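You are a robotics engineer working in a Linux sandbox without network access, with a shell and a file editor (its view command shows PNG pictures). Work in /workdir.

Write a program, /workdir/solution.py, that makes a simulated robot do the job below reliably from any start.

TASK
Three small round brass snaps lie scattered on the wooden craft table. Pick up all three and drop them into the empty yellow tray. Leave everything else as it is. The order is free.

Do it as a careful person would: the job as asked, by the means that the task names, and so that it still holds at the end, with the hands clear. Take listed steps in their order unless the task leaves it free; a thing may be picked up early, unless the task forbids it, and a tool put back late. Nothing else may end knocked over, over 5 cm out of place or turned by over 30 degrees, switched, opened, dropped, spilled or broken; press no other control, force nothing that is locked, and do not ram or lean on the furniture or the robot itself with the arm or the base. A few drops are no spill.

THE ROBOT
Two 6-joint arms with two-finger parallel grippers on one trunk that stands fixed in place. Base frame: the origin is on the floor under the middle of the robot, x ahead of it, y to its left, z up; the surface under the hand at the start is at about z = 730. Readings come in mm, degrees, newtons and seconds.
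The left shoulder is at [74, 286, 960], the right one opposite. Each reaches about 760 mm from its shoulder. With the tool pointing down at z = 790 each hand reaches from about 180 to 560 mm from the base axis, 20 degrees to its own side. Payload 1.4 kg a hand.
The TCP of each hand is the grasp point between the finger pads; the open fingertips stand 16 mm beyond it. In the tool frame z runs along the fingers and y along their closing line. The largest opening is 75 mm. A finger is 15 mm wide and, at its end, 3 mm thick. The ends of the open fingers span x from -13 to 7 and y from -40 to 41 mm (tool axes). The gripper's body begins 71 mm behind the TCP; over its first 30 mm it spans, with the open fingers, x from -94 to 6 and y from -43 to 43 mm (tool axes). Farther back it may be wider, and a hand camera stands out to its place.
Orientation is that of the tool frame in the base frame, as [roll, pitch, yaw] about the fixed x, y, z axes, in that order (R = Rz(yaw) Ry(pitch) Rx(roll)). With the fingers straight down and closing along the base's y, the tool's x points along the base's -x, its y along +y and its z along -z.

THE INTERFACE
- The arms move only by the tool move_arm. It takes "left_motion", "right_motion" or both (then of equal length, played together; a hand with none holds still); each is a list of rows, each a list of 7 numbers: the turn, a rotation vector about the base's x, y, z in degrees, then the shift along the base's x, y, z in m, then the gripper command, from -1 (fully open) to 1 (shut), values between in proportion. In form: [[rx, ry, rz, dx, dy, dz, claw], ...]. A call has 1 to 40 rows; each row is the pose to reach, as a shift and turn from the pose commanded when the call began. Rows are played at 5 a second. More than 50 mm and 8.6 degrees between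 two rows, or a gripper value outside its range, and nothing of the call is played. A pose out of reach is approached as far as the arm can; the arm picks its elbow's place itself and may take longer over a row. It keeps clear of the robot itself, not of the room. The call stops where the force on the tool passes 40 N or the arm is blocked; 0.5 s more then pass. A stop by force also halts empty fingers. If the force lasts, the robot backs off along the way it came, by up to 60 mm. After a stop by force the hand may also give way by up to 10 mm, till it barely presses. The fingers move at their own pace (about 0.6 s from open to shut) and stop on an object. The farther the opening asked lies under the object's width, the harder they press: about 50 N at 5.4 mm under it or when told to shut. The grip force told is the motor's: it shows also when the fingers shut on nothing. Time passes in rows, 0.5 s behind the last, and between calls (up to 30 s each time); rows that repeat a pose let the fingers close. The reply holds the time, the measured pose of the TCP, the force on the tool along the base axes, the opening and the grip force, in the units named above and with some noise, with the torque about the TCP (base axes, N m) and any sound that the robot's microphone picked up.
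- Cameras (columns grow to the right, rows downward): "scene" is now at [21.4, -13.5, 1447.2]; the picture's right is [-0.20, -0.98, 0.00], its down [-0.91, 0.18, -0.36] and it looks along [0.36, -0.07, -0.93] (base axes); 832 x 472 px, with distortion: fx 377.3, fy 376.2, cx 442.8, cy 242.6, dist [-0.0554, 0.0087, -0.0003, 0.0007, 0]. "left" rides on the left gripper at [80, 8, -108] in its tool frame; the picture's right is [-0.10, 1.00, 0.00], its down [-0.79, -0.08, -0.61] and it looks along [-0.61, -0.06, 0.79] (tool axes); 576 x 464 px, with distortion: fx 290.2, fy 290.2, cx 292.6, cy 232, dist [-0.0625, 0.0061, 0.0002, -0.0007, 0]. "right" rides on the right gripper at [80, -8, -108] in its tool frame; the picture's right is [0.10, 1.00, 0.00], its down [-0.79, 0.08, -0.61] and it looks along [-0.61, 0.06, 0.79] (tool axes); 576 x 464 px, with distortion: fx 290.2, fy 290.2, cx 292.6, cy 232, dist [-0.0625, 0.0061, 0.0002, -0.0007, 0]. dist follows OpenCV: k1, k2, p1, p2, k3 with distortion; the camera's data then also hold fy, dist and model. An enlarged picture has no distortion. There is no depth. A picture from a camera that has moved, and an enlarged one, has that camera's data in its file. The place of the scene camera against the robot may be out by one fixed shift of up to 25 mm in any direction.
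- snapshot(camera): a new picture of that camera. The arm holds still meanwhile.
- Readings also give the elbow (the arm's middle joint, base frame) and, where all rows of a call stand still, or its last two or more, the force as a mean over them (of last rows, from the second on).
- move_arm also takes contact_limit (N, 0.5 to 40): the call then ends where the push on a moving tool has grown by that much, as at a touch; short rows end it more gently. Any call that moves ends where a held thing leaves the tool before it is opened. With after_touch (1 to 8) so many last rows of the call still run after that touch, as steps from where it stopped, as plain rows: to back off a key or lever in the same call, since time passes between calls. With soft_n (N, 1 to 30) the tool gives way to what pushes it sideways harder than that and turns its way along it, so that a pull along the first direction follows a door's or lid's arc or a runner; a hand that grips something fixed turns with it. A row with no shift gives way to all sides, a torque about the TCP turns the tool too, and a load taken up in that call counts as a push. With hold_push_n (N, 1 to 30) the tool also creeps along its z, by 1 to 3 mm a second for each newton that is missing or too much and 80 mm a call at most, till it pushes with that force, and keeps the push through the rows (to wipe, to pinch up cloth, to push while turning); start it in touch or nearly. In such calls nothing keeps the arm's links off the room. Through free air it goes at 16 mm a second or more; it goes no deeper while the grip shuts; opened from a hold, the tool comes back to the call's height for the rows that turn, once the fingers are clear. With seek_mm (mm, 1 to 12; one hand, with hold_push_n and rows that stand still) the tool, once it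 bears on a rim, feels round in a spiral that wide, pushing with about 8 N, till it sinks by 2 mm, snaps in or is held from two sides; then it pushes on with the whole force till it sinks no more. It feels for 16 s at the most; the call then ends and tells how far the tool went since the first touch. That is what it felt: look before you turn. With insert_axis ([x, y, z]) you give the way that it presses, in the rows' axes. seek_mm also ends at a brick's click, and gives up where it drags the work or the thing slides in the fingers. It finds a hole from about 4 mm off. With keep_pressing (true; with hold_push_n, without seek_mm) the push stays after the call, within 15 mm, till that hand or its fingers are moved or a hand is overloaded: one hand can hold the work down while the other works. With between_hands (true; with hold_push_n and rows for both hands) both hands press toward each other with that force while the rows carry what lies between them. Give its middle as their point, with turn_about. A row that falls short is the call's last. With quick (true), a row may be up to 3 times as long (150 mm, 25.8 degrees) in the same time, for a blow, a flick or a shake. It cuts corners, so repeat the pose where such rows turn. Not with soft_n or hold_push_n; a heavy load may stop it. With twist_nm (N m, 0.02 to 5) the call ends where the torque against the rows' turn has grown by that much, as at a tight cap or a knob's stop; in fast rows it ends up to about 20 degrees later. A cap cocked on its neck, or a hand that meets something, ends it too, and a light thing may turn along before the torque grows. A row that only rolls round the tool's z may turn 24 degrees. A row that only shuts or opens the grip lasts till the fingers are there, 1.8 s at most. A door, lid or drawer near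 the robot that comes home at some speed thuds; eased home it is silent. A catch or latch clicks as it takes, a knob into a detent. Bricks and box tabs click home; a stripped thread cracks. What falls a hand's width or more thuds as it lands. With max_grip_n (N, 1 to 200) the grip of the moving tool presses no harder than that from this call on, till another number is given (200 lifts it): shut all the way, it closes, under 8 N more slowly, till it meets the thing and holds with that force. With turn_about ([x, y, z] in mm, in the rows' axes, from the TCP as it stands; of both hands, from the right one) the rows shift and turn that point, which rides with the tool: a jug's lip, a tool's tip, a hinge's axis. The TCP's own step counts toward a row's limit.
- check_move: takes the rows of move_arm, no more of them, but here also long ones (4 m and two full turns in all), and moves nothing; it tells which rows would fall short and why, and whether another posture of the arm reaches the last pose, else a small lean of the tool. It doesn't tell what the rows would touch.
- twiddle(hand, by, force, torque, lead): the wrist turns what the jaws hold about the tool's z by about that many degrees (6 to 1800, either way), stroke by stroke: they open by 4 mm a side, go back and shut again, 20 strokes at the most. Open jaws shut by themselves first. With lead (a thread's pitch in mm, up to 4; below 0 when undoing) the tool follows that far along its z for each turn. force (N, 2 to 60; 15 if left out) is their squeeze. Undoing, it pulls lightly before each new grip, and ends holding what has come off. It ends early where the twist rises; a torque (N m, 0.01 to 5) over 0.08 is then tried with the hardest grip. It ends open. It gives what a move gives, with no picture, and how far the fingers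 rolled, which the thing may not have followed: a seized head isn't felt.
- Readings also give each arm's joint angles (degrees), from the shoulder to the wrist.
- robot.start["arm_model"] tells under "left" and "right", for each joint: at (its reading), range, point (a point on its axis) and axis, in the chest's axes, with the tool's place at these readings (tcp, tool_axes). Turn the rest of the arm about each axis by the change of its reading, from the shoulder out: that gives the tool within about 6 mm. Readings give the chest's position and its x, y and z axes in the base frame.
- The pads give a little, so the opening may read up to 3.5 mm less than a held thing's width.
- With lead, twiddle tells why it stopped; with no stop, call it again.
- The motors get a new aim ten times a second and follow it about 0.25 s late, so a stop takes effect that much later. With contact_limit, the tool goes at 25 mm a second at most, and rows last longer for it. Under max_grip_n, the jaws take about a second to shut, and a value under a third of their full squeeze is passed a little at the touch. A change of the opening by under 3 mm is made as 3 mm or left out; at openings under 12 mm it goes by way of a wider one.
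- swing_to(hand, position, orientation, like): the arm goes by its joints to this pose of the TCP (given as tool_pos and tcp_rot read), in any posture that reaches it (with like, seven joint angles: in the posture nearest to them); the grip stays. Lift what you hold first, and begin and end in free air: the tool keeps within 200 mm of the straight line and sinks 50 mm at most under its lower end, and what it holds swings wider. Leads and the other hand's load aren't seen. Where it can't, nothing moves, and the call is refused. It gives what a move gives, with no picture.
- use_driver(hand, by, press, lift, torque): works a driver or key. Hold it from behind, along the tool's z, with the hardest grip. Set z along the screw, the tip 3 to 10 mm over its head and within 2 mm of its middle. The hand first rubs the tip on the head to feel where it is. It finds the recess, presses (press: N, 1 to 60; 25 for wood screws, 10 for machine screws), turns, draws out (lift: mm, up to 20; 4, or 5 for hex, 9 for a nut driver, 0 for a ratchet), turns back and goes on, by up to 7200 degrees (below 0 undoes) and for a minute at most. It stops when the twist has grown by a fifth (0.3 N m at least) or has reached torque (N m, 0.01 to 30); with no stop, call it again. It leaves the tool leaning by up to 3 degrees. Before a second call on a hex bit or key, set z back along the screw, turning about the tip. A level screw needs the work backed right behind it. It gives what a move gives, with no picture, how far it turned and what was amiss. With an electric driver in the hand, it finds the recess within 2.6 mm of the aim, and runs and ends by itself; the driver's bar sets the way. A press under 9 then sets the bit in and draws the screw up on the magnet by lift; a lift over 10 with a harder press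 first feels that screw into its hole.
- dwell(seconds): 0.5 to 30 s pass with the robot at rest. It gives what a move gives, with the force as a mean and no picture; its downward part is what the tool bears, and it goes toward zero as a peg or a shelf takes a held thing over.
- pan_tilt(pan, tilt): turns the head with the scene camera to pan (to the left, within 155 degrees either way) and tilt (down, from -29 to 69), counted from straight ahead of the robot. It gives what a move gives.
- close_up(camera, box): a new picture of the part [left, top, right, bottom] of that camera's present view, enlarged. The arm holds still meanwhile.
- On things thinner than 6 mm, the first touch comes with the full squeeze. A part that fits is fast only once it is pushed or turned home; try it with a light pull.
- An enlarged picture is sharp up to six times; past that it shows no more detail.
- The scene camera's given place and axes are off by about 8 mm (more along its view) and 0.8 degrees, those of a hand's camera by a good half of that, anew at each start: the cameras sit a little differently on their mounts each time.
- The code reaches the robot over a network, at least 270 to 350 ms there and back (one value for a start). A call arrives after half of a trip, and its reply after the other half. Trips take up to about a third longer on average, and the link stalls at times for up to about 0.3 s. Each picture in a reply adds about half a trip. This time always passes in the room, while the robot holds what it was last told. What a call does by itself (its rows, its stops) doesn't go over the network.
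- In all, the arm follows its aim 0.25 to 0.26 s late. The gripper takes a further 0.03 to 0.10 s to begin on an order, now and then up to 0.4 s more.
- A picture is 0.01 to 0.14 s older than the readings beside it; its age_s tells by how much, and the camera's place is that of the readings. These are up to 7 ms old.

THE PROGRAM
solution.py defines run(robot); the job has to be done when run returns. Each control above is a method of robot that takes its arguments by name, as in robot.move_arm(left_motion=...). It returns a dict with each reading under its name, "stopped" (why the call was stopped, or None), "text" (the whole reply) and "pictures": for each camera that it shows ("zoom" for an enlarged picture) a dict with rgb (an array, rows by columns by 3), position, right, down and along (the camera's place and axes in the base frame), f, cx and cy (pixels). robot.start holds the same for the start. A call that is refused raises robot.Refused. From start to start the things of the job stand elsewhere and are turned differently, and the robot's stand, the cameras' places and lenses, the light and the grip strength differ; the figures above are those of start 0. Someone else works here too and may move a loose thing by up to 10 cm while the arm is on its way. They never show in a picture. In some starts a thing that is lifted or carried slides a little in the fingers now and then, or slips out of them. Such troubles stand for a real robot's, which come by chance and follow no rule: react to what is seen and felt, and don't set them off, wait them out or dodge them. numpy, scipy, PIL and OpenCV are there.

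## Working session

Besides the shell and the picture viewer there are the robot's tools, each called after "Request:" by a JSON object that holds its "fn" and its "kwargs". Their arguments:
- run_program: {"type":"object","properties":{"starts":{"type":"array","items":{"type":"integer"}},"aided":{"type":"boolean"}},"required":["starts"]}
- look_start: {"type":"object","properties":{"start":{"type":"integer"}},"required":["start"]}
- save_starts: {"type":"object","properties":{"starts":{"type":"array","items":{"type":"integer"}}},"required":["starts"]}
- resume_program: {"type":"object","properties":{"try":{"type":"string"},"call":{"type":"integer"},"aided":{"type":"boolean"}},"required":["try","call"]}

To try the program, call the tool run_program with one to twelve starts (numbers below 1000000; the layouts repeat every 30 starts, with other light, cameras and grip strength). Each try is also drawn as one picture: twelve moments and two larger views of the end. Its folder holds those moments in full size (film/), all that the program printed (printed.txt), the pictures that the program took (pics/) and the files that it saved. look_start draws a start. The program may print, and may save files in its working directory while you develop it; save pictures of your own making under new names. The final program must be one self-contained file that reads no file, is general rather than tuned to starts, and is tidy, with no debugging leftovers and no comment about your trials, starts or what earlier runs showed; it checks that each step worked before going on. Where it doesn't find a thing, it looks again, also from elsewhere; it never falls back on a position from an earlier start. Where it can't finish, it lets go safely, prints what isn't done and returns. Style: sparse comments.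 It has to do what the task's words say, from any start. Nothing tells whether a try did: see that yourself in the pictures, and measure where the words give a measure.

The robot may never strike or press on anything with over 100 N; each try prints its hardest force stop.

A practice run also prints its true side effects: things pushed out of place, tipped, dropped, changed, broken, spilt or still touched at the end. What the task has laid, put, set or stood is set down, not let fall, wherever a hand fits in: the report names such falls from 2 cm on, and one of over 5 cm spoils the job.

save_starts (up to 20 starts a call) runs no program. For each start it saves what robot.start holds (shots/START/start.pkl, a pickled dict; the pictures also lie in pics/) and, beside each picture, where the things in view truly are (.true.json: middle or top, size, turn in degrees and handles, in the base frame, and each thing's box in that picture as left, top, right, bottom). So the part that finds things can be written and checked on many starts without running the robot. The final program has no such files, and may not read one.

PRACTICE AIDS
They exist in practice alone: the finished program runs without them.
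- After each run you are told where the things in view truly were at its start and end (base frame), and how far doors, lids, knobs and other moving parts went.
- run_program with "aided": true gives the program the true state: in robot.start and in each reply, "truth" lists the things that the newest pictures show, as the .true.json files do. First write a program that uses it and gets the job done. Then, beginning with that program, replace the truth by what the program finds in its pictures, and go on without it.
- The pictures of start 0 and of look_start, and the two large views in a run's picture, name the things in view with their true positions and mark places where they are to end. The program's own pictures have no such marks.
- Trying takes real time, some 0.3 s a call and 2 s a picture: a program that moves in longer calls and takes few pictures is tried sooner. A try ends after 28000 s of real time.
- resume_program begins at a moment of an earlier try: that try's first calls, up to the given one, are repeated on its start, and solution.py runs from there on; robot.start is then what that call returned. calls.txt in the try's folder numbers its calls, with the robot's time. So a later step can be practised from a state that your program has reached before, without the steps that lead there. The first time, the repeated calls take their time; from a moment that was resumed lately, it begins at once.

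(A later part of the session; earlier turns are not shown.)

```bash
cd /workdir && cat src.py
```

```text
"""Pick the three brass snaps off the table and put them into the yellow tray."""
from collections import namedtuple
from contextlib import suppress

import cv2
import numpy as np
from scipy.ndimage import gaussian_filter1d, map_coordinates
from scipy.optimize import least_squares
from scipy.spatial.transform import Rotation

# Lengths are in mm, angles in degrees and forces in N.
SNAP_COUNT, SNAP_R, SNAP_H = 3, 11.8, 4.0
TRAY_SIZE, TRAY_H, TRAY_FLOOR, TRAY_CORNER = np.array([140.0, 109.0]), 25.0, 4.0, 8.5
TABLE_Z, TABLE_AREA = 730.0, ((200, -620), (780, 620))

TIP_X, TIP_Z, TIP_OUT = 6.0, 16.0, 1.7
FULL_OPENING, PICK_OPENING, RELEASE_OPENING = 75.0, 38.0, 32.0
SOFT_GRIP, FIRM_GRIP, TABLE_PUSH = 7.0, 25.0, 1.5
HOVER, CARRY, RELEASE, SIGHT_HEIGHTS = 95.0, 42.0, 5.0, (65.0, 40.0, 20.0)
TILTS = (10, 15, 20, 25, 30, 35, 40)
JOINT_LAGS = np.array([[-0.12, -0.75, -0.5, -0.2, -0.15, -0.12], [0.12, 0.55, 0.2, 0.35, 0.18, 0.25]])
JOINT_STIFFNESS = np.array([1400.0, 1400.0, 1400.0, 175.0, 175.0, 175.0])
LEAST_ELBOW = 40.0
WHOLE_RIM, PART_RIM = 0.75, 0.35
HEAD_POSES = ((0, 58), (30, 55), (-30, 55), (0, 42))
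# Places high over the table: ahead of a shoulder, outward from it, and the hand's twist outward.
PARKING = (260, 190)
LOOKOUTS = ((260, 190), (260, 0), (260, -190), (430, 0, -70))
CALIBRATION_PLACES = ((310, 60), (310, 130), (270, 100), (340, 0), (350, 100), (260, 190))
ROUNDS = 20
UP = np.array([0.0, 0.0, 1.0])
#D TRACE = {}

Tray = namedtuple("Tray", "xy angle z")
Survey = namedtuple("Survey", "snaps tray inside plan")
Grasp = namedtuple("Grasp", "hand xy heading tilt")
NOTHING_SEEN = Survey([], None, [], None)


class Setback(Exception):
    """A step did not work out; the table has to be looked at anew."""


def length(v):
    return np.linalg.norm(v, axis=-1)


def planar_turn(angle):
    c, s = np.cos(np.radians(angle)), np.sin(np.radians(angle))
    return np.array([[c, -s], [s, c]])


def lean(angles):
    """A small turn about the base's x and y."""
    return Rotation.from_rotvec([*angles, 0], degrees=True).as_matrix()


def tool_rotation(heading, tilt):
    """Fingers down, leaning toward the heading by the tilt, with a level closing line."""
    return Rotation.from_euler("ZY", [heading, -tilt], degrees=True).as_matrix() @ np.diag([-1.0, 1.0, -1.0])


def pinch_point(tilt):
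    """The point at table level (tool axes) over which the fingertips cover most of a snap's wall."""
    ahead = np.interp(tilt, [10, 20, 40], [6.5, 5.0, 3.5])
    t = np.radians(tilt)
    return np.array([TIP_X - ahead * np.cos(t), 0.0, TIP_Z + ahead * np.sin(t)])


# ---------------------------------------------------------------- seeing

class View:
    """A picture with its camera; `blind` marks what the gripper hides."""

    def __init__(self, pic):
        self.rgb = np.asarray(pic["rgb"], np.float32)
        self.blind = np.zeros(self.rgb.shape[:2], np.uint8)
        self.origin = np.array(pic["position"], float)
        self.axes = np.array([pic["right"], pic["down"], pic["along"]], float)
        self.focal = np.array([pic["f"], pic.get("fy", pic["f"])], float)
        self.centre = np.array([pic["cx"], pic["cy"]], float)
        self.radial = np.array(pic.get("dist", [0, 0]), float)[:2]
        self.size = np.array(self.rgb.shape[1::-1])

    def _stretch(self, xy):
        r2 = np.minimum((xy ** 2).sum(-1, keepdims=True), 3.0)
        return 1 + self.radial[0] * r2 + self.radial[1] * r2 ** 2

    def project(self, points):
        c = (np.asarray(points, float) - self.origin) @ self.axes.T
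        xy = c[..., :2] / np.maximum(c[..., 2:], 1e-3)
        return xy * self._stretch(xy) * self.focal + self.centre

    def rays(self, pixels):
        seen = xy = (np.asarray(pixels, float) - self.centre) / self.focal
        for _ in range(6):
            xy = seen / self._stretch(xy)
        return xy @ self.axes[:2] + self.axes[2]

    def box(self, points, margin):
        uv = self.project(points).reshape(-1, 2)
        low = np.clip(uv.min(0) - margin, 0, self.size - 40)
        high = np.clip(uv.max(0) + margin, low + 39, self.size)
        return [int(v) for v in (*low, *high)]

    def turn_about(self, point, turn):
        self.origin = point + turn @ (self.origin - point)
        self.axes = self.axes @ turn.T


def level_hits(origin, rays, z):
    return origin[:2] + rays[..., :2] * ((z - origin[2]) / rays[..., 2:])


def sample(image, pixels, order=1):
    return map_coordinates(image, [pixels[..., 1], pixels[..., 0]], order=order, mode="nearest")


def yellowness(rgb):
    """High on brass and yellow, and the same on lit and on shaded wood."""
    log = np.log(rgb + 8.0)
    return 2 * log[..., 1] - log[..., 0] - log[..., 2]


def wood_colour(rgb):
    px = rgb.reshape(-1, 3)[::5] + 8.0
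    rg, gb = np.log(px[:, 0] / px[:, 1]), np.log(px[:, 1] / px[:, 2])
    like = (rg > 0.03) & (rg < 0.55) & (gb > 0.12) & (gb - rg < 0.45) & (px[:, 0] > 60)
    return np.median(px[like], axis=0) - 8.0 if like.sum() > 50 else np.array([170.0, 135.0, 90.0])


def wood_and_gold(rgb):
    """Where a picture shows wood, and how much more golden than wood it is elsewhere."""
    wood = wood_colour(rgb)
    yellow = yellowness(rgb) - yellowness(wood)
    shade = np.log((rgb + 8.0) / (wood + 8.0))
    warmth = shade[..., 0] - shade[..., 2]
    is_wood = (abs(yellow) < 0.16) & (warmth > -0.25) & (warmth < 0.6) & (shade[..., 0] > -1.3)
    return is_wood, yellow * ((yellow > 0.16) & (rgb[..., 0] > 0.9 * rgb[..., 1]))


def disc(radius):
    n = int(np.ceil(radius))
    return (np.hypot(*np.mgrid[-n:n + 1, -n:n + 1]) <= radius).astype(np.uint8)


def ring(inner, outer):
    whole, hole = disc(outer), disc(inner)
    return whole - np.pad(hole, (len(whole) - len(hole)) // 2)


def morph(mask, operation, radius):
    return cv2.morphologyEx(mask.astype(np.uint8), operation, disc(radius)) > 0


def distance_from(mask):
    return cv2.distanceTransform((~mask).astype(np.uint8), cv2.DIST_L2, cv2.DIST_MASK_PRECISE)


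def local_mean(image, kernel):
    weights = (kernel / kernel.sum()).astype(np.float32)
    return cv2.filter2D(image.astype(np.float32), -1, weights, borderType=cv2.BORDER_CONSTANT)


def tray_offset(tray, xy):
    """How far a point lies outside the tray's rim; negative inside."""
    beyond = abs((xy - tray.xy) @ planar_turn(tray.angle)) - TRAY_SIZE / 2 + TRAY_CORNER
    return length(np.maximum(beyond, 0)) + np.minimum(beyond.max(-1), 0) - TRAY_CORNER


def outline_offset(tray, origin, rays):
    """How far rays pass outside the tray; negative where they meet it."""
    levels = tray.z + np.linspace(3, TRAY_H - 1, 6)
    return np.min([tray_offset(tray, level_hits(origin, rays, z)) for z in levels], axis=0)


class Plan:
    """A picture redrawn from above on a level plane; rows run along x and columns along y."""

    def __init__(self, view, low, high, z, cell, tray=None):
        self.low, self.cell, self.tray = np.array(low, float), cell, tray
        x, y = np.meshgrid(np.arange(low[0], high[0], cell), np.arange(low[1], high[1], cell), indexing="ij")
        points = np.dstack([x, y, np.full(x.shape, z)])
        self.xy = points[..., :2]
        uv = view.project(points).clip(-9, 9999).astype(np.float32)
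        self.rgb = cv2.remap(cv2.GaussianBlur(view.rgb, (0, 0), 0.7), uv, None, cv2.INTER_LINEAR)
        self.behind_tray = np.zeros(x.shape, bool)
        if tray:
            blur = 1.5 + 3 * length(np.r_[tray.xy, z] - view.origin) / view.focal[0]
            self.behind_tray = outline_offset(tray, view.origin, points - view.origin) < blur
        self.seen = (cv2.remap(1 - view.blind, uv, None, cv2.INTER_NEAREST) > 0) & ~self.behind_tray
        self.wood, self.gold = (layer * self.seen for layer in wood_and_gold(self.rgb))

    def at(self, image, xy):
        return sample(image, (xy - self.low)[..., ::-1] / self.cell)

    def peaks(self, score, least):
        """The score's peaks, best first and at least most of a snap's width apart."""
        found = []
        cells = np.argwhere((score > least) & (score == cv2.dilate(score, disc(8 / self.cell))))
        for i, j in sorted(cells, key=lambda ij: -score[ij[0], ij[1]]):
            if all(length(self.xy[i, j] - xy) > 17 for xy in found):
                found.append(self.xy[i, j])
        return found

    def snap_spots(self, least):
        """Brass spots of a snap's size that lie on wood, also partly behind the tray; wide yellow is left out."""
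        core, around = disc(10 / self.cell), ring(16 / self.cell, 22 / self.cell)
        wide = morph(morph(self.gold > 0, cv2.MORPH_CLOSE, 2 / self.cell), cv2.MORPH_OPEN, 19 / self.cell)
        strength = np.clip(self.gold / 0.5, 0, 1) * ~morph(wide, cv2.MORPH_DILATE, 3 / self.cell)
        in_sight = np.maximum(1 - local_mean(self.behind_tray, core), 0.4)
        score = local_mean(strength, core) / in_sight - 1.3 * local_mean(strength, around)
        on_wood = local_mean(self.wood, around) / np.maximum(local_mean(self.seen, around), 0.5)
        return self.peaks(score * (on_wood > 0.4), least)


def plan_around(view, xy, half, z, cell, tray=None):
    return Plan(view, xy[:2] - half, xy[:2] + half, z, cell, tray)


def fit_snap(view, guess):
    """A snap's top face as a level circle: its middle, the lean that the view needs, and the rim's agreement."""
    soft, wood = cv2.GaussianBlur(view.rgb, (0, 0), 1.0), wood_colour(view.rgb)
    tint = soft / wood @ [-0.5, 1.0, -0.5]
    yellow = np.clip(yellowness(soft) - yellowness(wood), 0, 0.5)
    angle = np.linspace(0, 2 * np.pi, 96, endpoint=False)
    spokes = np.c_[np.cos(angle), np.sin(angle), 0 * angle]
    toward = (view.origin - guess)[:2] / length((view.origin - guess)[:2])
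    # The snap's wall shows on the side toward the camera, so that side counts only once the fit is close.
    clean = spokes[:, :2] @ toward < 0.7

    def rim_rays(p, span):
        radii = SNAP_R + np.arange(-span - 2, span + 2, 0.1)
        uv = view.project(p[:3] + radii[:, None] * spokes[:, None] @ lean(p[3:]))
        total = np.cumsum(sample(yellow, uv), axis=1)
        inside = (total[:, 20:-20] - total[:, 10:-30]) / 10
        step = inside - 1.5 * (total[:, 39:-1] - total[:, 20:-20]) / 19
        use = clean & (step.max(1) > 0.08)
        near = abs(np.arange(len(radii)) - (step.argmax(1) + 20)[:, None]) <= 4
        slope = -gaussian_filter1d(sample(tint, uv), 1.5, axis=1, order=1)
        if span < 1:
            wall = gaussian_filter1d(sample(soft[..., 0], uv), 1.5, axis=1, order=1)
            slope[~clean], near[~clean] = abs(wall[~clean]), abs(radii - SNAP_R) < span
            use |= ~clean & (inside.max(1) > 0.15)
        return view.rays(uv[np.arange(len(uv)), np.where(near, slope, -np.inf).argmax(1)][use])

    def errors(p, rays, expected, weight):
        turn = lean(p[3:])
        rim = length(level_hits(turn @ (view.origin - p[:3]), rays @ turn.T, 0)) - SNAP_R
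        return np.r_[rim, weight * (p[3:] - expected)]

    best, best_score = (np.array(guess, float), np.zeros(2), 0.0), 0.0
    for pitch in (0, -3, 3, -6, 6):
        p = np.r_[guess, planar_turn(90) @ toward * pitch]
        for span, weight in ((5.0, 30), (2.5, 30), (0.7, 0.1), (0.7, 0.1)):
            rays = rim_rays(p, span)
            if len(rays) < 24:
                break
            fit = least_squares(errors, p, args=(rays, p[3:], weight), loss="cauchy", f_scale=0.25, ftol=1e-4)
            p, rim = fit.x, fit.fun[:-2]
        else:
            score = np.exp(-(rim / 0.35) ** 2).sum() - 0.05 * length(p[3:]) ** 2
            if score > best_score:
                best, best_score = (p[:3], p[3:], (abs(rim) < 0.5).sum() / len(spokes)), score
    return best


def find_camera_shift(view, tcp, rot, opening):
    """How far a hand's camera sits from its told place (tool axes), from where it sees the fingertips."""
    soft, wood = cv2.GaussianBlur(view.rgb, (0, 0), 1.0), wood_colour(view.rgb)
    dark = (soft[..., 0] < 0.62 * wood[0]) & (yellowness(soft) < yellowness(wood) + 0.25)
    labels = cv2.connectedComponents(morph(dark, cv2.MORPH_OPEN, 2).astype(np.uint8))[1]
    origin = (view.origin - tcp) @ rot
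    tips = []
    for side in (-1, 1):
        shank = np.array([[0, side * (opening / 2 + out), -14] for out in range(-2, 16)])
        under = sample(labels, view.project(tcp + shank @ rot.T), order=0)
        if not under.any():
            return None
        rays = view.rays(np.argwhere(labels == np.bincount(under[under > 0]).argmax())[:, ::-1]) @ rot
        flat = level_hits(origin, rays, TIP_Z)
        end = flat[flat[:, 0] > flat[:, 0].max() - 2.0]
        if not 1.5 < np.ptp(end[:, 1]) < 5.5:
            return None
        tips.append([end[:, 0].max(), end[:, 1].mean(), TIP_Z])
    gap = np.diff(tips, axis=0)[0]
    if abs(gap[0]) > 1.5 or gap[1] <= opening / 2:
        return None
    shift = [TIP_X, 0, TIP_Z] - (opening + 2 * TIP_OUT) / gap[1] * (np.mean(tips, axis=0) - origin) - origin
    return shift if length(shift) < 22 else None


def fit_tray(view, guess):
    """The box whose outline is the outer border of the yellow in the picture."""
    soft = cv2.GaussianBlur(view.rgb, (0, 0), 0.7)
    labels = cv2.connectedComponents(morph(wood_and_gold(soft)[1] > 0.4, cv2.MORPH_OPEN, 2).astype(np.uint8))[1]
    spread = np.mgrid[-35:36:10, -35:36:10].reshape(2, -1).T + guess.xy
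    under = sample(labels, view.project(np.c_[spread, np.full(len(spread), guess.z + TRAY_H)]), order=0)
    yellow = np.isin(labels, under[under > 0])
    # Only what a large ball can touch from outside counts, and nothing beside the grey fingers.
    outer = distance_from(distance_from(np.pad(yellow, 100)) > 90)[100:-100, 100:-100] < 93
    grey = (soft[..., 0] < 1.25 * soft[..., 2]) & (soft[..., 0] < wood_colour(soft)[0])
    border = yellow & ~morph(yellow, cv2.MORPH_ERODE, 1) & outer & (distance_from(grey) > 5) & (view.blind == 0)
    rays = view.rays(np.argwhere(border)[:, ::-1])
    rays = rays[rays[:, 2] < -0.1]
    if len(rays) < 40:
        return None
    rays = rays[::len(rays) // 200 + 1]

    def errors(p):
        return np.r_[outline_offset(Tray(p[:2], *p[2:]), view.origin, rays), 0.3 * (p[3] - guess.z)]

    start, play = np.r_[guess.xy, guess.angle, guess.z], np.array([70, 70, 360, 14])
    fits = [least_squares(errors, start + [0, 0, turn, 0], bounds=(start - play, start + play), loss="cauchy",
                          f_scale=2.0, max_nfev=40) for turn in (0, 45, 90, 135)]
    best = min(fits, key=lambda fit: fit.cost * (0.7 if fit is fits[0] else 1))
    #D print('      tray fit', best.x, round(np.mean(abs(best.fun) < 3), 2), [round(f.cost) for f in fits])
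    return Tray(best.x[:2], best.x[2] % 180, best.x[3]) if np.mean(abs(best.fun) < 6) > 0.7 else None


def find_tray(view, low, high, table_z):
    """The yellow rectangle of the tray's size, of which a part may be hidden."""
    plan = Plan(view, low, high, table_z + TRAY_H - 5, 2.5)
    yellow = plan.gold > 0.3
    evidence = yellow.astype(np.float32) - plan.wood
< truncated lines 327-568 >
..., 2, 1, 0, 7, 6, 5, 4]].clip(-5000, 5000).astype(np.int32)], 1)
        return view

    def look_closely(self, target):
        spot = (target - self.pos) @ self.slant(self.pos) @ self.rot
        return self.corrected(self.close_up([spot + d for d in ([22, 0, 0], [0, 22, 0], [0, -22, 0])]))


# ---------------------------------------------------------------- choosing a grasp

def room_map(plan, snaps):
    """The distance to the nearest thing that stands on the wood, snaps and small stains aside."""
    other = plan.seen & ~plan.wood
    for xy in snaps:
        other &= length(plan.xy - xy) > SNAP_R + 7
    other = morph(other, cv2.MORPH_OPEN, 3 / plan.cell)
    _, labels, stats, _ = cv2.connectedComponentsWithStats(other.astype(np.uint8))
    large = (stats[:, cv2.CC_STAT_AREA] * plan.cell ** 2 > 700)[labels] & other
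    room = np.minimum(distance_from(large) - distance_from(~large), 200) * plan.cell
    return np.minimum(room, tray_offset(plan.tray, plan.xy)) if plan.tray else room


def footprint(tilt, height):
    """The parts of the fingers and of the camera that come lower than a height, from the snap (heading 0)."""
    fingers = [[x, side * (PICK_OPENING / 2 + out), TIP_Z - back]
               for back in (0, 3, 8, 15, 22, 30, 40, 50) for x in np.linspace(TIP_X, -6.5 - 0.93 * back, 5)
               for out in (0, 3 + 0.3 * back) for side in (-1, 1)]
    camera = [[97, y, -95] for y in (-30, 0, 30)]
    points = (np.array(fingers + camera) - pinch_point(tilt)) @ tool_rotation(0, tilt).T
    return points[points[:, 2] < height, :2]


def sight_line(tilt):
    """The places over which the camera's view of the snap passes below the height of the tray's rim."""
    reach = (TRAY_H - SNAP_H) * np.tan(np.radians(25 + tilt))
    return np.array([[-SNAP_R - d, 0.0] for d in np.linspace(0, reach, 5)])


def choose_grasp(hands, plan, snaps, extra_cost):
    """The snap, hand and pose that leave the fingers most room and strain the arm least, or None."""
    room, options = room_map(plan, snaps), []
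    for tilt in TILTS:
        shapes = footprint(tilt, TRAY_H + 12), footprint(tilt, SNAP_H + 1), sight_line(tilt)
        for hand, xy, twist in ((h, xy, t) for h in hands for xy in snaps for t in range(-100, 101, 10)):
            grasp = Grasp(hand, xy, hand.bearing(xy) + twist, tilt)
            low, lowest, sight = (xy + shape @ planar_turn(grasp.heading).T for shape in shapes)
            gaps = [plan.at(room, low).min() - 4, max(plan.at(room, sight).min(), -8) + 8]
            gaps += [length(lowest - other).min() - SNAP_R for other in snaps if other is not xy]
            cost = sum(0.15 * max(10 - gap, 0) ** 2 for gap in gaps) + 0.1 * tilt + 0.04 * abs(twist)
            options.append((cost + extra_cost(grasp), grasp))
    options.sort(key=lambda option: option[0])
    return next((g for cost, g in options if cost < np.inf and g.hand.reaches(g.xy, g.heading, g.tilt)), None)


def failures_near(xy, failures):
    return [grasp for grasp in failures if length(grasp.xy - xy) < 40]


def failure_cost(grasp, failures):
    return sum(3 + 4 * (g.hand is grasp.hand and abs(g.heading - grasp.heading) < 15)
               for g in failures_near(grasp.xy, failures))


def first_choice(hands, survey, wanted, failures):
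    detour = {hand: 40 * (hand.tilt_for(survey.tray.xy, TILTS[-1]) is None) for hand in hands}

    def effort(g):
        if not any(g.xy is xy for xy in wanted):
            return np.inf
        return failure_cost(g, failures) + detour[g.hand] + 0.01 * length(g.xy - g.hand.shoulder)

    return choose_grasp(hands, survey.plan, survey.snaps, effort)


# ---------------------------------------------------------------- picking

def hover(grasp, survey, failures):
    """Go above the snap and settle the grasp from the hand's own picture, since things may have moved."""
    hand, rot = grasp.hand, tool_rotation(grasp.heading, grasp.tilt)
    hand.travel(np.r_[grasp.xy, hand.table_z + HOVER] - rot @ pinch_point(grasp.tilt), hand.slant(grasp.xy).T @ rot)
    view = hand.look()
    tray = find_tray_again(view, survey.tray, hand.table_z) if tray_offset(survey.tray, grasp.xy) < 50 else None
    plan = plan_around(view, grasp.xy, 170, (tray.z if tray else hand.table_z) + SNAP_H, 1.0, tray)

    def change(g):
        shift = length(g.xy - grasp.xy)
        turn = 0.03 * abs(g.heading - grasp.heading)
        return failure_cost(g, failures) + 0.1 * shift + turn if shift < 70 else np.inf

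    settled = choose_grasp([hand], plan, plan.snap_spots(0.3), change)
    if settled is None:
        raise Setback("the snap is not where it was seen")
    return settled


def approach(grasp):
    """Come down in stages, measuring the snap against the fingertips; gives its foot and the line of sight."""
    hand, rot, pinch = grasp.hand, tool_rotation(grasp.heading, grasp.tilt), pinch_point(grasp.tilt)
    top, stage = np.r_[grasp.xy, hand.table_z + SNAP_H], 0
    for _ in range(len(SIGHT_HEIGHTS) + 2):
        hand.bring(pinch, top + (SIGHT_HEIGHTS[stage] - SNAP_H) * UP, rot, 12)
        view, leeway = hand.look_closely(top), 14 if stage else 30
        spots = plan_around(view, top, 60, top[2], 0.75).snap_spots(0.2)
        spots = [np.r_[xy, top[2]] for xy in spots if length(xy - top[:2]) < leeway]
        seen, turn, agreement = max((fit_snap(view, guess) for guess in [*spots, top]), key=lambda fit: fit[2])
        #D print('   sight', SIGHT_HEIGHTS[stage], len(spots), seen, round(agreement, 2), 'slant', hand.arm_slant + turn @ planar_turn(hand.bearing(hand.pos)))
        if agreement < WHOLE_RIM:
            # Part of a rim tells the direction to the snap, but not its distance or lean.
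            seen, turn = np.r_[level_hits(view.origin, seen - view.origin, top[2]), top[2]], np.zeros(2)
        if agreement < PART_RIM or length(seen - top) > leeway:
            if not spots:
                raise Setback("the snap has gone from under the hand")
            top = spots[0]
            continue
        local = (seen - hand.pos) @ hand.slant(hand.pos)
        hand.arm_slant = np.clip(hand.arm_slant + 0.7 * turn @ planar_turn(hand.bearing(hand.pos)), -9, 9)
        top = hand.pos + hand.slant(hand.pos) @ local
        hand.table_z = top[2] - SNAP_H
        stage += 1
        if stage == len(SIGHT_HEIGHTS):
            return top - SNAP_H * UP, seen - view.origin
    raise Setback("the thing under the hand does not look like a snap")


def touch_down(grasp, foot, sight):
    """Rest the fingertips lightly on the table on both sides of the snap."""
    hand, rot, pinch = grasp.hand, tool_rotation(grasp.heading, grasp.tilt), pinch_point(grasp.tilt)
    for _ in range(4):
        hand.bring(pinch, foot + 8 * UP, rot, 5)
        hand.bring(pinch, foot, rot, 2, TABLE_PUSH)
        error = hand.point(pinch) - foot
        along, across = error[:2] @ planar_turn(grasp.heading)
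        #D print('   touch', np.array([along, across, error[2]]), hand.readings[hand.side + '_contact_force'])
        #D TRACE['foot'] = foot
        if error[2] > 9:
            raise Setback("the fingers met something above the table")
        if abs(error[2]) > 3:
            # The table is nearer or farther than the snap's size suggested.
            foot = foot + sight * error[2] / sight[2]
            hand.table_z = foot[2]
        elif abs(along) < 3 and abs(across) < 4.5:
            return
        hand.rise(16)
    raise Setback("the fingers do not settle beside the snap")


def pick(grasp):
    hand = grasp.hand
    touch_down(grasp, *approach(grasp))
    hand.grip(0, SOFT_GRIP)
    #D print('   soft', hand.opening, end=' ')
    hand.grip(0)
    #D e = hand.point(pinch_point(grasp.tilt)) - TRACE['foot']; print('shut', hand.opening, hand.readings[hand.side + '_finger_force'], e[:2] @ planar_turn(grasp.heading), round(e[2], 1))
    if not hand.holds_snap():
        raise Setback("the fingers shut without the snap")
    hand.rise(CARRY)


# ---------------------------------------------------------------- putting down

def free_slot(survey):
    """A place in the tray (its own axes) that is clear of its walls and of the snaps already there."""
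    taken = [offset @ planar_turn(survey.tray.angle) for offset in survey.inside]
    slots = np.array([[x, y] for x in (-26, 26, -13, 13, 0) for y in (-12, 12, 0)])
    return max(slots, key=lambda slot: min([36] + [length(slot - other) for other in taken]))


def carry(grasp, xy):
    """Take the held snap above a place; gives the tool's rotation there."""
    hand = grasp.hand
    tilt = hand.tilt_for(xy, grasp.tilt)
    if tilt is None:
        raise Setback(f"the place is out of the {hand.side} arm's reach")
    rot = tool_rotation(hand.bearing(xy), tilt)
    hand.bring(pinch_point(grasp.tilt), np.r_[xy, hand.table_z + CARRY], rot, 25)
    if not hand.holds_snap():
        raise Setback("the snap slipped out")
    return rot


def set_down(grasp, floor, rot):
    hand, pinch = grasp.hand, pinch_point(grasp.tilt)
    hand.bring(pinch, floor + RELEASE * UP, rot, 6)
    #D print('   down', hand.point(pinch) - floor, hand.opening)
    if hand.point(pinch)[2] > floor[2] + RELEASE + 9:
        raise Setback("the fingers met something on the way down")
    hand.grip(RELEASE_OPENING)
    hand.rise(HOVER - 25)


def deliver(grasp, survey):
    hand, slot = grasp.hand, free_slot(survey)
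    xy = survey.tray.xy - 25 * planar_turn(hand.bearing(survey.tray.xy))[:, 0]
    for leeway in (8, 8, 10, 12, 14):
        rot = carry(grasp, xy)
        tray = find_tray_again(hand.look(), survey.tray, hand.table_z)
        if tray is None:
            raise Setback("the tray is not under the hand")
        turn = (tray.angle - survey.tray.angle + 90) % 180 - 90
        xy = tray.xy + planar_turn(survey.tray.angle + turn) @ slot
        #D print('   over tray', hand.point(pinch_point(grasp.tilt)), xy, round(hand.table_z, 1), round(tray.z, 1), round(turn))
        if length(xy - hand.point(pinch_point(grasp.tilt))[:2]) < leeway:
            return set_down(grasp, np.r_[xy, (tray.z + hand.table_z) / 2 + TRAY_FLOOR], rot)
    raise Setback("the hand does not settle over the tray")


def set_aside(grasp, survey):
    """Put the held snap on bare wood on the way to the tray, where the other hand may get at it too."""
    hand = grasp.hand
    hand.rise(CARRY)
    for share in (0.9, 0.7, 0.5, 0.3, 0.0):
        xy = grasp.xy + share * (survey.tray.xy - grasp.xy)
        if hand.tilt_for(xy, grasp.tilt) is not None:
            rot = carry(grasp, xy)
            plan = plan_around(hand.look(), xy, 45, hand.table_z, 1.5)
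            #D print('   set aside at', xy, share, plan.wood.sum() / plan.seen.sum())
            if share == 0 or plan.wood.sum() > 0.88 * plan.seen.sum():
                return set_down(grasp, np.r_[xy, hand.table_z], rot)


# ---------------------------------------------------------------- the job

def outlooks(robot, hands):
    """Pictures of the table with their camera's name, first from the head and then from the hands."""
    for hand in hands:
        hand.park()
    for pan, tilt in HEAD_POSES:
        robot.pan_tilt(pan=pan, tilt=tilt)
        yield "scene", View(robot.snapshot(camera="scene")["pictures"]["scene"])
    for hand in hands:
        for place in LOOKOUTS:
            hand.stand_by(*place)
            yield hand.side, hand.look()
        hand.park()


def scene_close_up(robot, view, xy, half):
    corners = [[xy[0] + a * half, xy[1] + b * half, TABLE_Z + 10] for a in (-1, 1) for b in (-1, 1)]
    return View(robot.close_up(camera="scene", box=view.box(corners, 3))["pictures"]["zoom"])


def survey_table(robot, camera, view, earlier):
    """The tray and the snaps in a picture; the earlier sight of the tray stays unless this one shows more in it."""
    tray, inside, z = earlier.tray, earlier.inside, TABLE_Z + SNAP_H / 2
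    rough, fitted, snaps = find_tray(view, *TABLE_AREA, TABLE_Z), None, []
    if rough:
        near = scene_close_up(robot, view, rough.xy, 130) if camera == "scene" else view
        fitted = fit_tray(near, rough)
        z = (fitted or rough).z + SNAP_H / 2
        counted = snaps_in_tray(near, fitted or rough)
        if not tray or len(counted) > len(inside):
            tray, inside = fitted or rough, counted
        snaps = plan_around(near, rough.xy, 145, z, 1.0, fitted).snap_spots(0.5)
    plan = Plan(view, *TABLE_AREA, z, 1.5, fitted)
    snaps += [xy for xy in plan.snap_spots(0.5) if all(length(xy - other) > 17 for other in snaps)]
    return Survey(snaps, tray, inside, plan)


def look_round(robot, hands, failures):
    """Look from one place after another, till there is a snap to fetch or all are seen in the tray."""
    survey = NOTHING_SEEN
    for looks, (camera, view) in enumerate(outlooks(robot, hands)):
        survey = survey_table(robot, camera, view, survey)
        #D print('survey', looks, np.array(survey.snaps).tolist(), len(survey.inside))
        # A place that keeps failing is tried again only after looks from elsewhere.
        wanted = [xy for xy in survey.snaps if len(failures_near(xy, failures)) < 3 + looks]
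        grasp = survey.tray and first_choice(hands, survey, wanted, failures)
        if grasp or len(survey.inside) >= SNAP_COUNT:
            return survey, grasp
    return survey, None


def fetch(hands, survey, grasp, failures):
    """Take one snap to the tray; a grasp that fails is noted, so that the next one differs."""
    for hand in hands:
        if hand is not grasp.hand:
            hand.park()
    grasp.hand.calibrate()
    #D print('grasp', grasp.hand.side, grasp.xy, round(grasp.heading - grasp.hand.bearing(grasp.xy)), grasp.tilt, end=' ')
    try:
        grasp = hover(grasp, survey, failures)
        #D print('->', grasp.xy, round(grasp.heading - grasp.hand.bearing(grasp.xy)), grasp.tilt)
        pick(grasp)
        deliver(grasp, survey)
    except Setback as trouble:
        print("Trying again:", trouble)
        failures.append(grasp)
        if grasp.hand.holds_snap():
            set_aside(grasp, survey)


def run(robot):
    readings = dict(robot.start)
    hands = [Hand(robot, side, readings) for side in ("left", "right")]
    survey, failures = NOTHING_SEEN, []
    for rounds_left in range(ROUNDS, -1, -1):
        try:
            survey, grasp = look_round(robot, hands, failures)
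            if grasp is None or not rounds_left:
                break
            fetch(hands, survey, grasp, failures)
        except (Setback, robot.Refused) as trouble:
            print("Trying again:", trouble)
    for hand in hands:
        with suppress(Setback, robot.Refused):
            hand.park()
    if not survey.tray:
        print("Not done: the yellow tray was not found.")
    elif len(survey.inside) < SNAP_COUNT:
        print(f"Not done: only {len(survey.inside)} of the {SNAP_COUNT} snaps are seen in the tray.")
    else:
        print("Done: the snaps are in the tray.")
```

```bash
cd /workdir && cat build.py && cat res.py && cat exp3.py && ls runs | tail -20
```

```text
import sys,re
s=open('src.py').read()
if 'final' in sys.argv:
    s=re.sub(r'(?m)^ *#D .*\n','',s)
else:
    if len(sys.argv)>1: s+=open(sys.argv[1]).read()
    s=re.sub(r'(?m)^( *)#D (.*)$',lambda m:m[1]+m[2].replace('print(','DP('),s)+'''

import pickle, time
np.set_printoptions(precision=1, suppress=True, linewidth=200)
_run = run
def DP(*a, **k):
    with open('dbg.txt', 'a') as f: _print(*a, **k, file=f)
import builtins; _print = builtins.print
def print(*a): _print(*a); DP(*a)
class _Log:
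    def __init__(s, robot): s.r = robot; s.start = robot.start; s.Refused = robot.Refused; s.log = [('start', {}, robot.start)]
    def __getattr__(s, n):
        def f(**k):
            r = getattr(s.r, n)(**k); s.log.append((n, k, r)); return r
        return f
def run(robot):
    L = _Log(robot)
    try: _run(L)
    finally: pickle.dump(L.log, open('log.pkl', 'wb')); pickle.dump(TRACE, open('trace.pkl', 'wb'))
'''
open('solution.py','w').write(s)
import sys,re,glob,numpy as np
for d in sorted(glob.glob(f'runs/{sys.argv[1]}_*'),key=lambda d:int(d.split('start')[1])):
    t=open(d+'/dbg.txt').read()
    if len(sys.argv)>2:
        if d.endswith(sys.argv[2]): print('\n'.join(l[:170] for l in t.splitlines() if 'tray fit' not in l or len(sys.argv)>3))
        continue
    f=lambda pat:[np.array(m.split(),float) for m in re.findall(pat,t)]
    T=np.array(f(r'touch \[(.*?)\]'));D=np.array(f(r'down \[(.*?)\]'))
    print(d[5:],'touches',len(T),'max',abs(T).max(0),'down',D[:,2],'agree',min(map(float,re.findall(r'\] ([\d.]+) slant',t))),'open',re.findall(r'shut (\S+)',t),re.findall(r'down .*\] (\S+)',t),re.findall(r'in tray (.*)',t)[-1],'looks',max(re.findall(r'survey (\d+)',t)),'cal',t.count('shift'),[g for g in re.findall(r'-> \[.*\] (.*)',t) if g!='0 10'])
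    for l in re.findall(r'(?m)(?:Trying|Not done|   set aside).*$',t): print('     ',l[:200])


_deliver = deliver
STATE = {'n': 0}
def deliver(grasp, survey):
    STATE['n'] += 1
    hand = grasp.hand
    if STATE['n'] == 1:
        rng = STATE['rng'] = np.random.default_rng(int(abs(survey.tray.xy[0]) * 1000))
    rng = STATE['rng']
    if STATE['n'] in (1, 3):
        xy = survey.tray.xy - 25 * planar_turn(hand.bearing(survey.tray.xy))[:, 0]
        carry(grasp, xy)
        view = hand.look()
        tray = find_tray_again(view, survey.tray, hand.table_z)
        for _ in range(50):
            a = rng.uniform(-100, 100)
            gap = rng.uniform(1, 10)
            ray = tray.xy + np.arange(0, 150, .5)[:, None] * planar_turn(a)[:, 0]
            xy = ray[np.argmin(abs(tray_offset(tray, ray) - SNAP_R - gap))]
            if hand.tilt_for(xy, 10) and xy[0] < 590 and all(length(xy - o) > 45 for o in survey.snaps if length(o - grasp.xy) > 40): break
        carry(grasp, xy)
        hand.grip(RELEASE_OPENING)
        raise Setback(f"TEST dropped at {xy} direction {a:.0f} gap {gap:.0f}")
    if STATE['n'] == 5:
        carry(grasp, survey.tray.xy)
        raise Setback("TEST set aside")
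    return _deliver(grasp, survey)
012_start17
012_start18
012_start19
012_start20
012_start22
012_start23
012_start24
012_start25
013_start13
013_start20
013_start26
013_start27
014_start13
014_start20
014_start26
014_start27
015_start28
015_start29
015_start31
015_start33
```

```bash
cd /workdir && sed -n 320,572p src.py
```

```text
def find_tray(view, low, high, table_z):
    """The yellow rectangle of the tray's size, of which a part may be hidden."""
    plan = Plan(view, low, high, table_z + TRAY_H - 5, 2.5)
    yellow = plan.gold > 0.3
    evidence = yellow.astype(np.float32) - plan.wood
    grid = np.dstack(np.mgrid[-42:43, -42:43]) * plan.cell
    best, tray = -np.inf, None
    for angle in range(0, 180, 10):
        offset = tray_offset(Tray(np.zeros(2), angle, table_z), grid)
        kernel = 2.0 * (offset < 0) - (offset < 12)
        score = cv2.filter2D(evidence, -1, kernel.astype(np.float32), borderType=cv2.BORDER_CONSTANT)
        if score.max() > best:
            best, tray = score.max(), Tray(plan.xy.reshape(-1, 2)[score.argmax()], angle, table_z)
    within = tray_offset(tray, plan.xy) < 0
    if yellow[within].sum() * plan.cell ** 2 < 0.35 * TRAY_SIZE.prod() or plan.wood[within].mean() > 0.2:
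        return None
    return tray


def find_tray_again(view, known, table_z):
    rough = find_tray(view, known.xy - 240, known.xy + 240, table_z)
    return rough and fit_tray(view, rough._replace(angle=known.angle))


def snaps_in_tray(view, tray):
    """Where snaps lie in the tray, from its middle. Their colour is too like its own, so their round edges count."""
    plan = plan_around(view, tray.xy, 90, tray.z + TRAY_FLOOR + SNAP_H, 1.0)
    log = np.log(cv2.GaussianBlur(plan.rgb, (0, 0), 0.7) + 8)
    layers = np.dstack([log[..., 0], 3 * log[..., 1] - 2 * log[..., 0]])
    slopes = np.stack(np.gradient(layers - cv2.GaussianBlur(layers, (0, 0), 2.5), axis=(0, 1)), axis=-1)
    votes = []
    for spoke in (planar_turn(angle)[0] for angle in range(0, 360, 15)):
        energy = np.dstack([((slopes @ spoke) ** 2).sum(-1), (slopes ** 2).sum((-1, -2)) + 0.015 ** 2])
        along = sum(np.roll(energy, -np.rint(r * spoke).astype(int), axis=(0, 1)) for r in range(8, 14))
        votes.append((along[..., 0] / along[..., 1]) ** 3)
    score = np.sort(votes, axis=0)[:len(votes) // 2].mean(0) * (tray_offset(tray, plan.xy) < 3 - SNAP_R)
    #D print('   in tray', [round(float(plan.at(score, p[None])[0]), 2) for p in plan.peaks(score, 0.15)])
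    return [xy - tray.xy for xy in plan.peaks(score, 0.3)]


# ---------------------------------------------------------------- moving

class Chain:
    """An arm's kinematics."""

    def __init__(self, model, chest):
        self.real = [i for i, axis in enumerate(model["axis"]) if np.any(axis)]
        self.home, self.limits = np.array(model["at"])[self.real], np.array(model["range"])[self.real]
        self.points, self.axes = np.array(model["point"])[self.real] + chest, np.array(model["axis"])[self.real]
        self.axes = self.axes / length(self.axes)[:, None]
        self.tcp = np.array(model["tcp"]) + chest
        self.rot = Rotation.from_matrix(np.array(model["tool_axes"]).T).as_matrix()
        self.easy = self.limits + [10, -10]
        self.easy[2, 0] = LEAST_ELBOW

    def forward(self, joints):
        """The tool's place and rotation, and each joint's place and axis."""
        rot, shift, points, axes = np.eye(3), np.zeros(3), [], []
        turns = Rotation.from_rotvec(self.axes * (joints - self.home)[:, None], degrees=True).as_matrix()
        for point, axis, turn in zip(self.points, self.axes, turns):
            points.append(rot @ point + shift)
            axes.append(rot @ axis)
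            shift, rot = shift + rot @ (point - turn @ point), rot @ turn
        return rot @ self.tcp + shift, rot @ self.rot, np.array(points), np.array(axes)

    def solve(self, tcp, rot, joints, limits):
        """The joint angles for a pose, or None."""
        for _ in range(25):
            at, facing, points, axes = self.forward(joints)
            error = np.r_[tcp - at, 200 * Rotation.from_matrix(rot @ facing.T).as_rotvec()]
            if length(error) < 0.03:
                return joints
            jacobian = np.r_[np.cross(axes, at - points).T, 200 * axes.T]
            step = np.degrees(jacobian.T @ np.linalg.solve(jacobian @ jacobian.T + 25 * np.eye(6), error))
            joints = np.clip(joints + step * 25 / max(25, abs(step).max()), *limits.T)
        return None

    def reaches(self, tcp, rot):
        return self.solve(tcp, rot, self.home, self.easy) is not None


def line(start, end, step):
    """Poses along the straight line between two poses, without the first."""
    shift, turn = end[0] - start[0], Rotation.from_matrix(end[1] @ start[1].T).as_rotvec()
    count = int(np.clip(np.ceil(max(length(shift) / step, np.degrees(length(turn)) / 6)), 1, 32))
    return [(start[0] + shift * share, Rotation.from_rotvec(turn * share).as_matrix() @ start[1])
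            for share in np.arange(1, count + 1) / count]


class Hand:
    """One arm with its gripper and camera. `readings` is shared and holds the newest reply."""

    def __init__(self, robot, side, readings):
        self.robot, self.side, self.readings = robot, side, readings
        self.chain = Chain(robot.start["arm_model"][side], np.array(robot.start["chest position"]))
        self.shoulder = self.chain.points[0, :2]
        self.aim, self.aim_opening = (self.pos, self.rot), self.opening
        self.mount = View(robot.start["pictures"][side])
        self.mount.origin = (self.mount.origin - self.pos) @ self.rot
        self.mount.axes = self.mount.axes @ self.rot
        self.camera_shift = np.zeros(3)
        self.arm_slant = np.zeros(2)
        self.table_z = TABLE_Z
        self.calibrated = self.parked = self.adrift = False

    @property
    def pos(self):
        return np.array(self.readings[self.side + "_tool_pos"], float)

    @property
    def rot(self):
        return Rotation.from_euler("xyz", self.readings[self.side + "_tcp_rot"], degrees=True).as_matrix()

    @property
    def opening(self):
        return self.readings[self.side + "_opening"]

    def holds_snap(self):
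        return 15 < self.opening < 2 * SNAP_R + 3 and self.readings[self.side + "_finger_force"] > SOFT_GRIP

    def bearing(self, place):
        d = place[:2] - self.shoulder
        return np.degrees(np.arctan2(d[1], d[0]))

    def slant(self, place):
        """The lean of the tool that the readings miss; it swings round with the arm."""
        return lean(planar_turn(self.bearing(place)) @ self.arm_slant)

    def point(self, local):
        return self.pos + self.slant(self.pos) @ self.rot @ local

    def reaches(self, xy, heading, tilt, margin=10.0):
        if length(xy - self.shoulder) + margin > 500 + 4.5 * tilt:
            return False
        rot = tool_rotation(heading, tilt)
        tcp = np.r_[xy + margin * planar_turn(self.bearing(xy))[:, 0], TABLE_Z] - rot @ pinch_point(tilt)
        return all(self.chain.reaches(tcp + height * UP, self.slant(xy).T @ rot) for height in (0, HOVER))

    def tilt_for(self, xy, wanted):
        """The tilt nearest to the wanted one with which the hand gets to this place, or None."""
        order = sorted(TILTS, key=lambda tilt: abs(tilt - wanted))
        return next((tilt for tilt in order if self.reaches(xy, self.bearing(xy), tilt)), None)

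    def joints_at(self, pos, rot):
        now = np.array(self.readings[self.side + "_joint angles"])[self.chain.real]
        joints = self.chain.solve(pos, rot, now, self.chain.limits + [-3, 3])
        if joints is None:
            raise Setback(f"the {self.side} arm cannot take the pose")
        return joints

    def play(self, poses, opening=None, **options):
        if opening is not None:
            self.aim_opening = opening
        claw = float(np.clip(1 - 2 * self.aim_opening / FULL_OPENING, -1, 1))
        rows = [[*Rotation.from_matrix(rot @ self.aim[1].T).as_rotvec(degrees=True).tolist(),
                 *((pos - self.aim[0]) / 1000).tolist(), claw] for pos, rot in poses]
        self.parked = False
        self.readings.update(self.robot.move_arm(**{self.side + "_motion": rows}, **options))
        self.aim = poses[-1]
        if self.readings["stopped"]:
            self.aim, self.adrift = (self.pos, self.rot), True
            raise Setback(f"the {self.side} arm was stopped: {self.readings['stopped']}")

    def travel(self, pos, rot):
        self.play(line(self.aim, (pos, rot), 40) + [(pos, rot)], PICK_OPENING)

    def steer(self, pos, rot, step, push=0.0):
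        """Go straight to a pose, each joint aimed past its goal by what its friction keeps back."""
        start, goal = self.joints_at(self.pos, self.rot), self.joints_at(pos, rot)
        lead = np.where(goal > start, JOINT_LAGS[1], JOINT_LAGS[0]) * (abs(goal - start) > 0.06)
        first, last = self.chain.forward(start + lead), self.chain.forward(goal + lead)
        # The soft joints are wound up for a purely downward push, so that the fingertips do not skid.
        windup = np.cross(last[3], last[0] - last[2]) @ (-push * UP) / JOINT_STIFFNESS
        pushing = self.chain.forward(goal + lead + windup)
        self.play(line(self.aim, first, 40) + line(first, last, step) + line(last, pushing, 5))

    def bring(self, local, target, rot, step, push=0.0):
        """Steer a point of the tool to a target, with the tool truly turned by rot."""
        self.steer(target - rot @ local, self.slant(target).T @ rot, step, push)

    def grip(self, opening, force=FIRM_GRIP):
        self.play([self.aim] * 3, opening, max_grip_n=force)

    def rise(self, height):
        """Go straight up till the fingertips are this far above the table."""
        for _ in range(3):
            missing = self.table_z + height - self.point([TIP_X, 0, TIP_Z])[2]
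            if missing < 4:
                return
            self.steer(self.pos + missing * UP, self.rot, 12)

    def stand_by(self, ahead, aside, twist=0):
        outward = np.sign(self.shoulder[1])
        xy = self.shoulder + [ahead, aside * outward]
        self.travel(np.r_[xy, TABLE_Z + 205], tool_rotation(self.bearing(xy) + twist * outward, 0))

    def let_go(self):
        """Lower a held snap till it touches down, and open."""
        if self.holds_snap():
            height = max(self.point([TIP_X, 0, TIP_Z])[2] - self.table_z, 0)
            with suppress(Setback):
                self.play(line(self.aim, (self.aim[0] - height * UP, self.aim[1]), 5), contact_limit=10)
        if self.aim_opening < RELEASE_OPENING:
            self.grip(RELEASE_OPENING)

    def park(self):
        if self.parked:
            return
        self.let_go()
        self.rise(HOVER - 25)
        self.stand_by(*PARKING)
        if self.adrift:
            # After a stop the commanded pose is known only roughly; a swing sets it anew.
            angles = Rotation.from_matrix(self.aim[1]).as_euler("xyz", degrees=True)
            self.readings.update(self.robot.swing_to(hand=self.side, position=self.aim[0].tolist(), orientation=angles.tolist(),
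                                                     like=list(self.readings[self.side + "_joint angles"])))
        self.parked, self.adrift = True, False

    def close_up(self, points):
        """A close-up of the fingertips and of some points (tool axes)."""
        box = self.mount.box([[-6, 26, 5], [-6, -26, 5], *points], 20)
        return View(self.robot.close_up(camera=self.side, box=box)["pictures"]["zoom"])

    def calibrate(self):
        """Find where the camera sits, from the fingertips seen against bare wood."""
        shifts = []
        for place in CALIBRATION_PLACES:
            if self.calibrated:
                return
            self.stand_by(*place)
            shift = find_camera_shift(self.close_up([[18, 0, 16]]), self.pos, self.rot, self.opening)
            #D print('   shift', self.side, shift)
            if shift is not None:
                shifts.append(shift)
                self.camera_shift = np.median(shifts, axis=0)
                self.calibrated = sum(length(np.array(shifts) - self.camera_shift) < 0.8) > 1

    def corrected(self, view):
        view.origin = view.origin + self.rot @ self.camera_shift
        view.turn_about(self.pos, self.slant(self.pos))
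        return view

    def look(self):
        view = self.corrected(View(self.robot.snapshot(camera=self.side)["pictures"][self.side]))
        half = [[9, self.opening / 2 + 6, 18], [9, self.opening / 2 + 22, -35], [9, 46, -62], [-110, 46, -62]]
        outline = view.project([self.point(np.multiply(p, [1, side, 1])) for side in (1, -1) for p in half[::side]])
        cv2.fillPoly(view.blind, [outline[[3, 2, 1, 0, 7, 6, 5, 4]].clip(-5000, 5000).astype(np.int32)], 1)
        return view

    def look_closely(self, target):
        spot = (target - self.pos) @ self.slant(self.pos) @ self.rot
        return self.corrected(self.close_up([spot + d for d in ([22, 0, 0], [0, 22, 0], [0, -22, 0])]))
```

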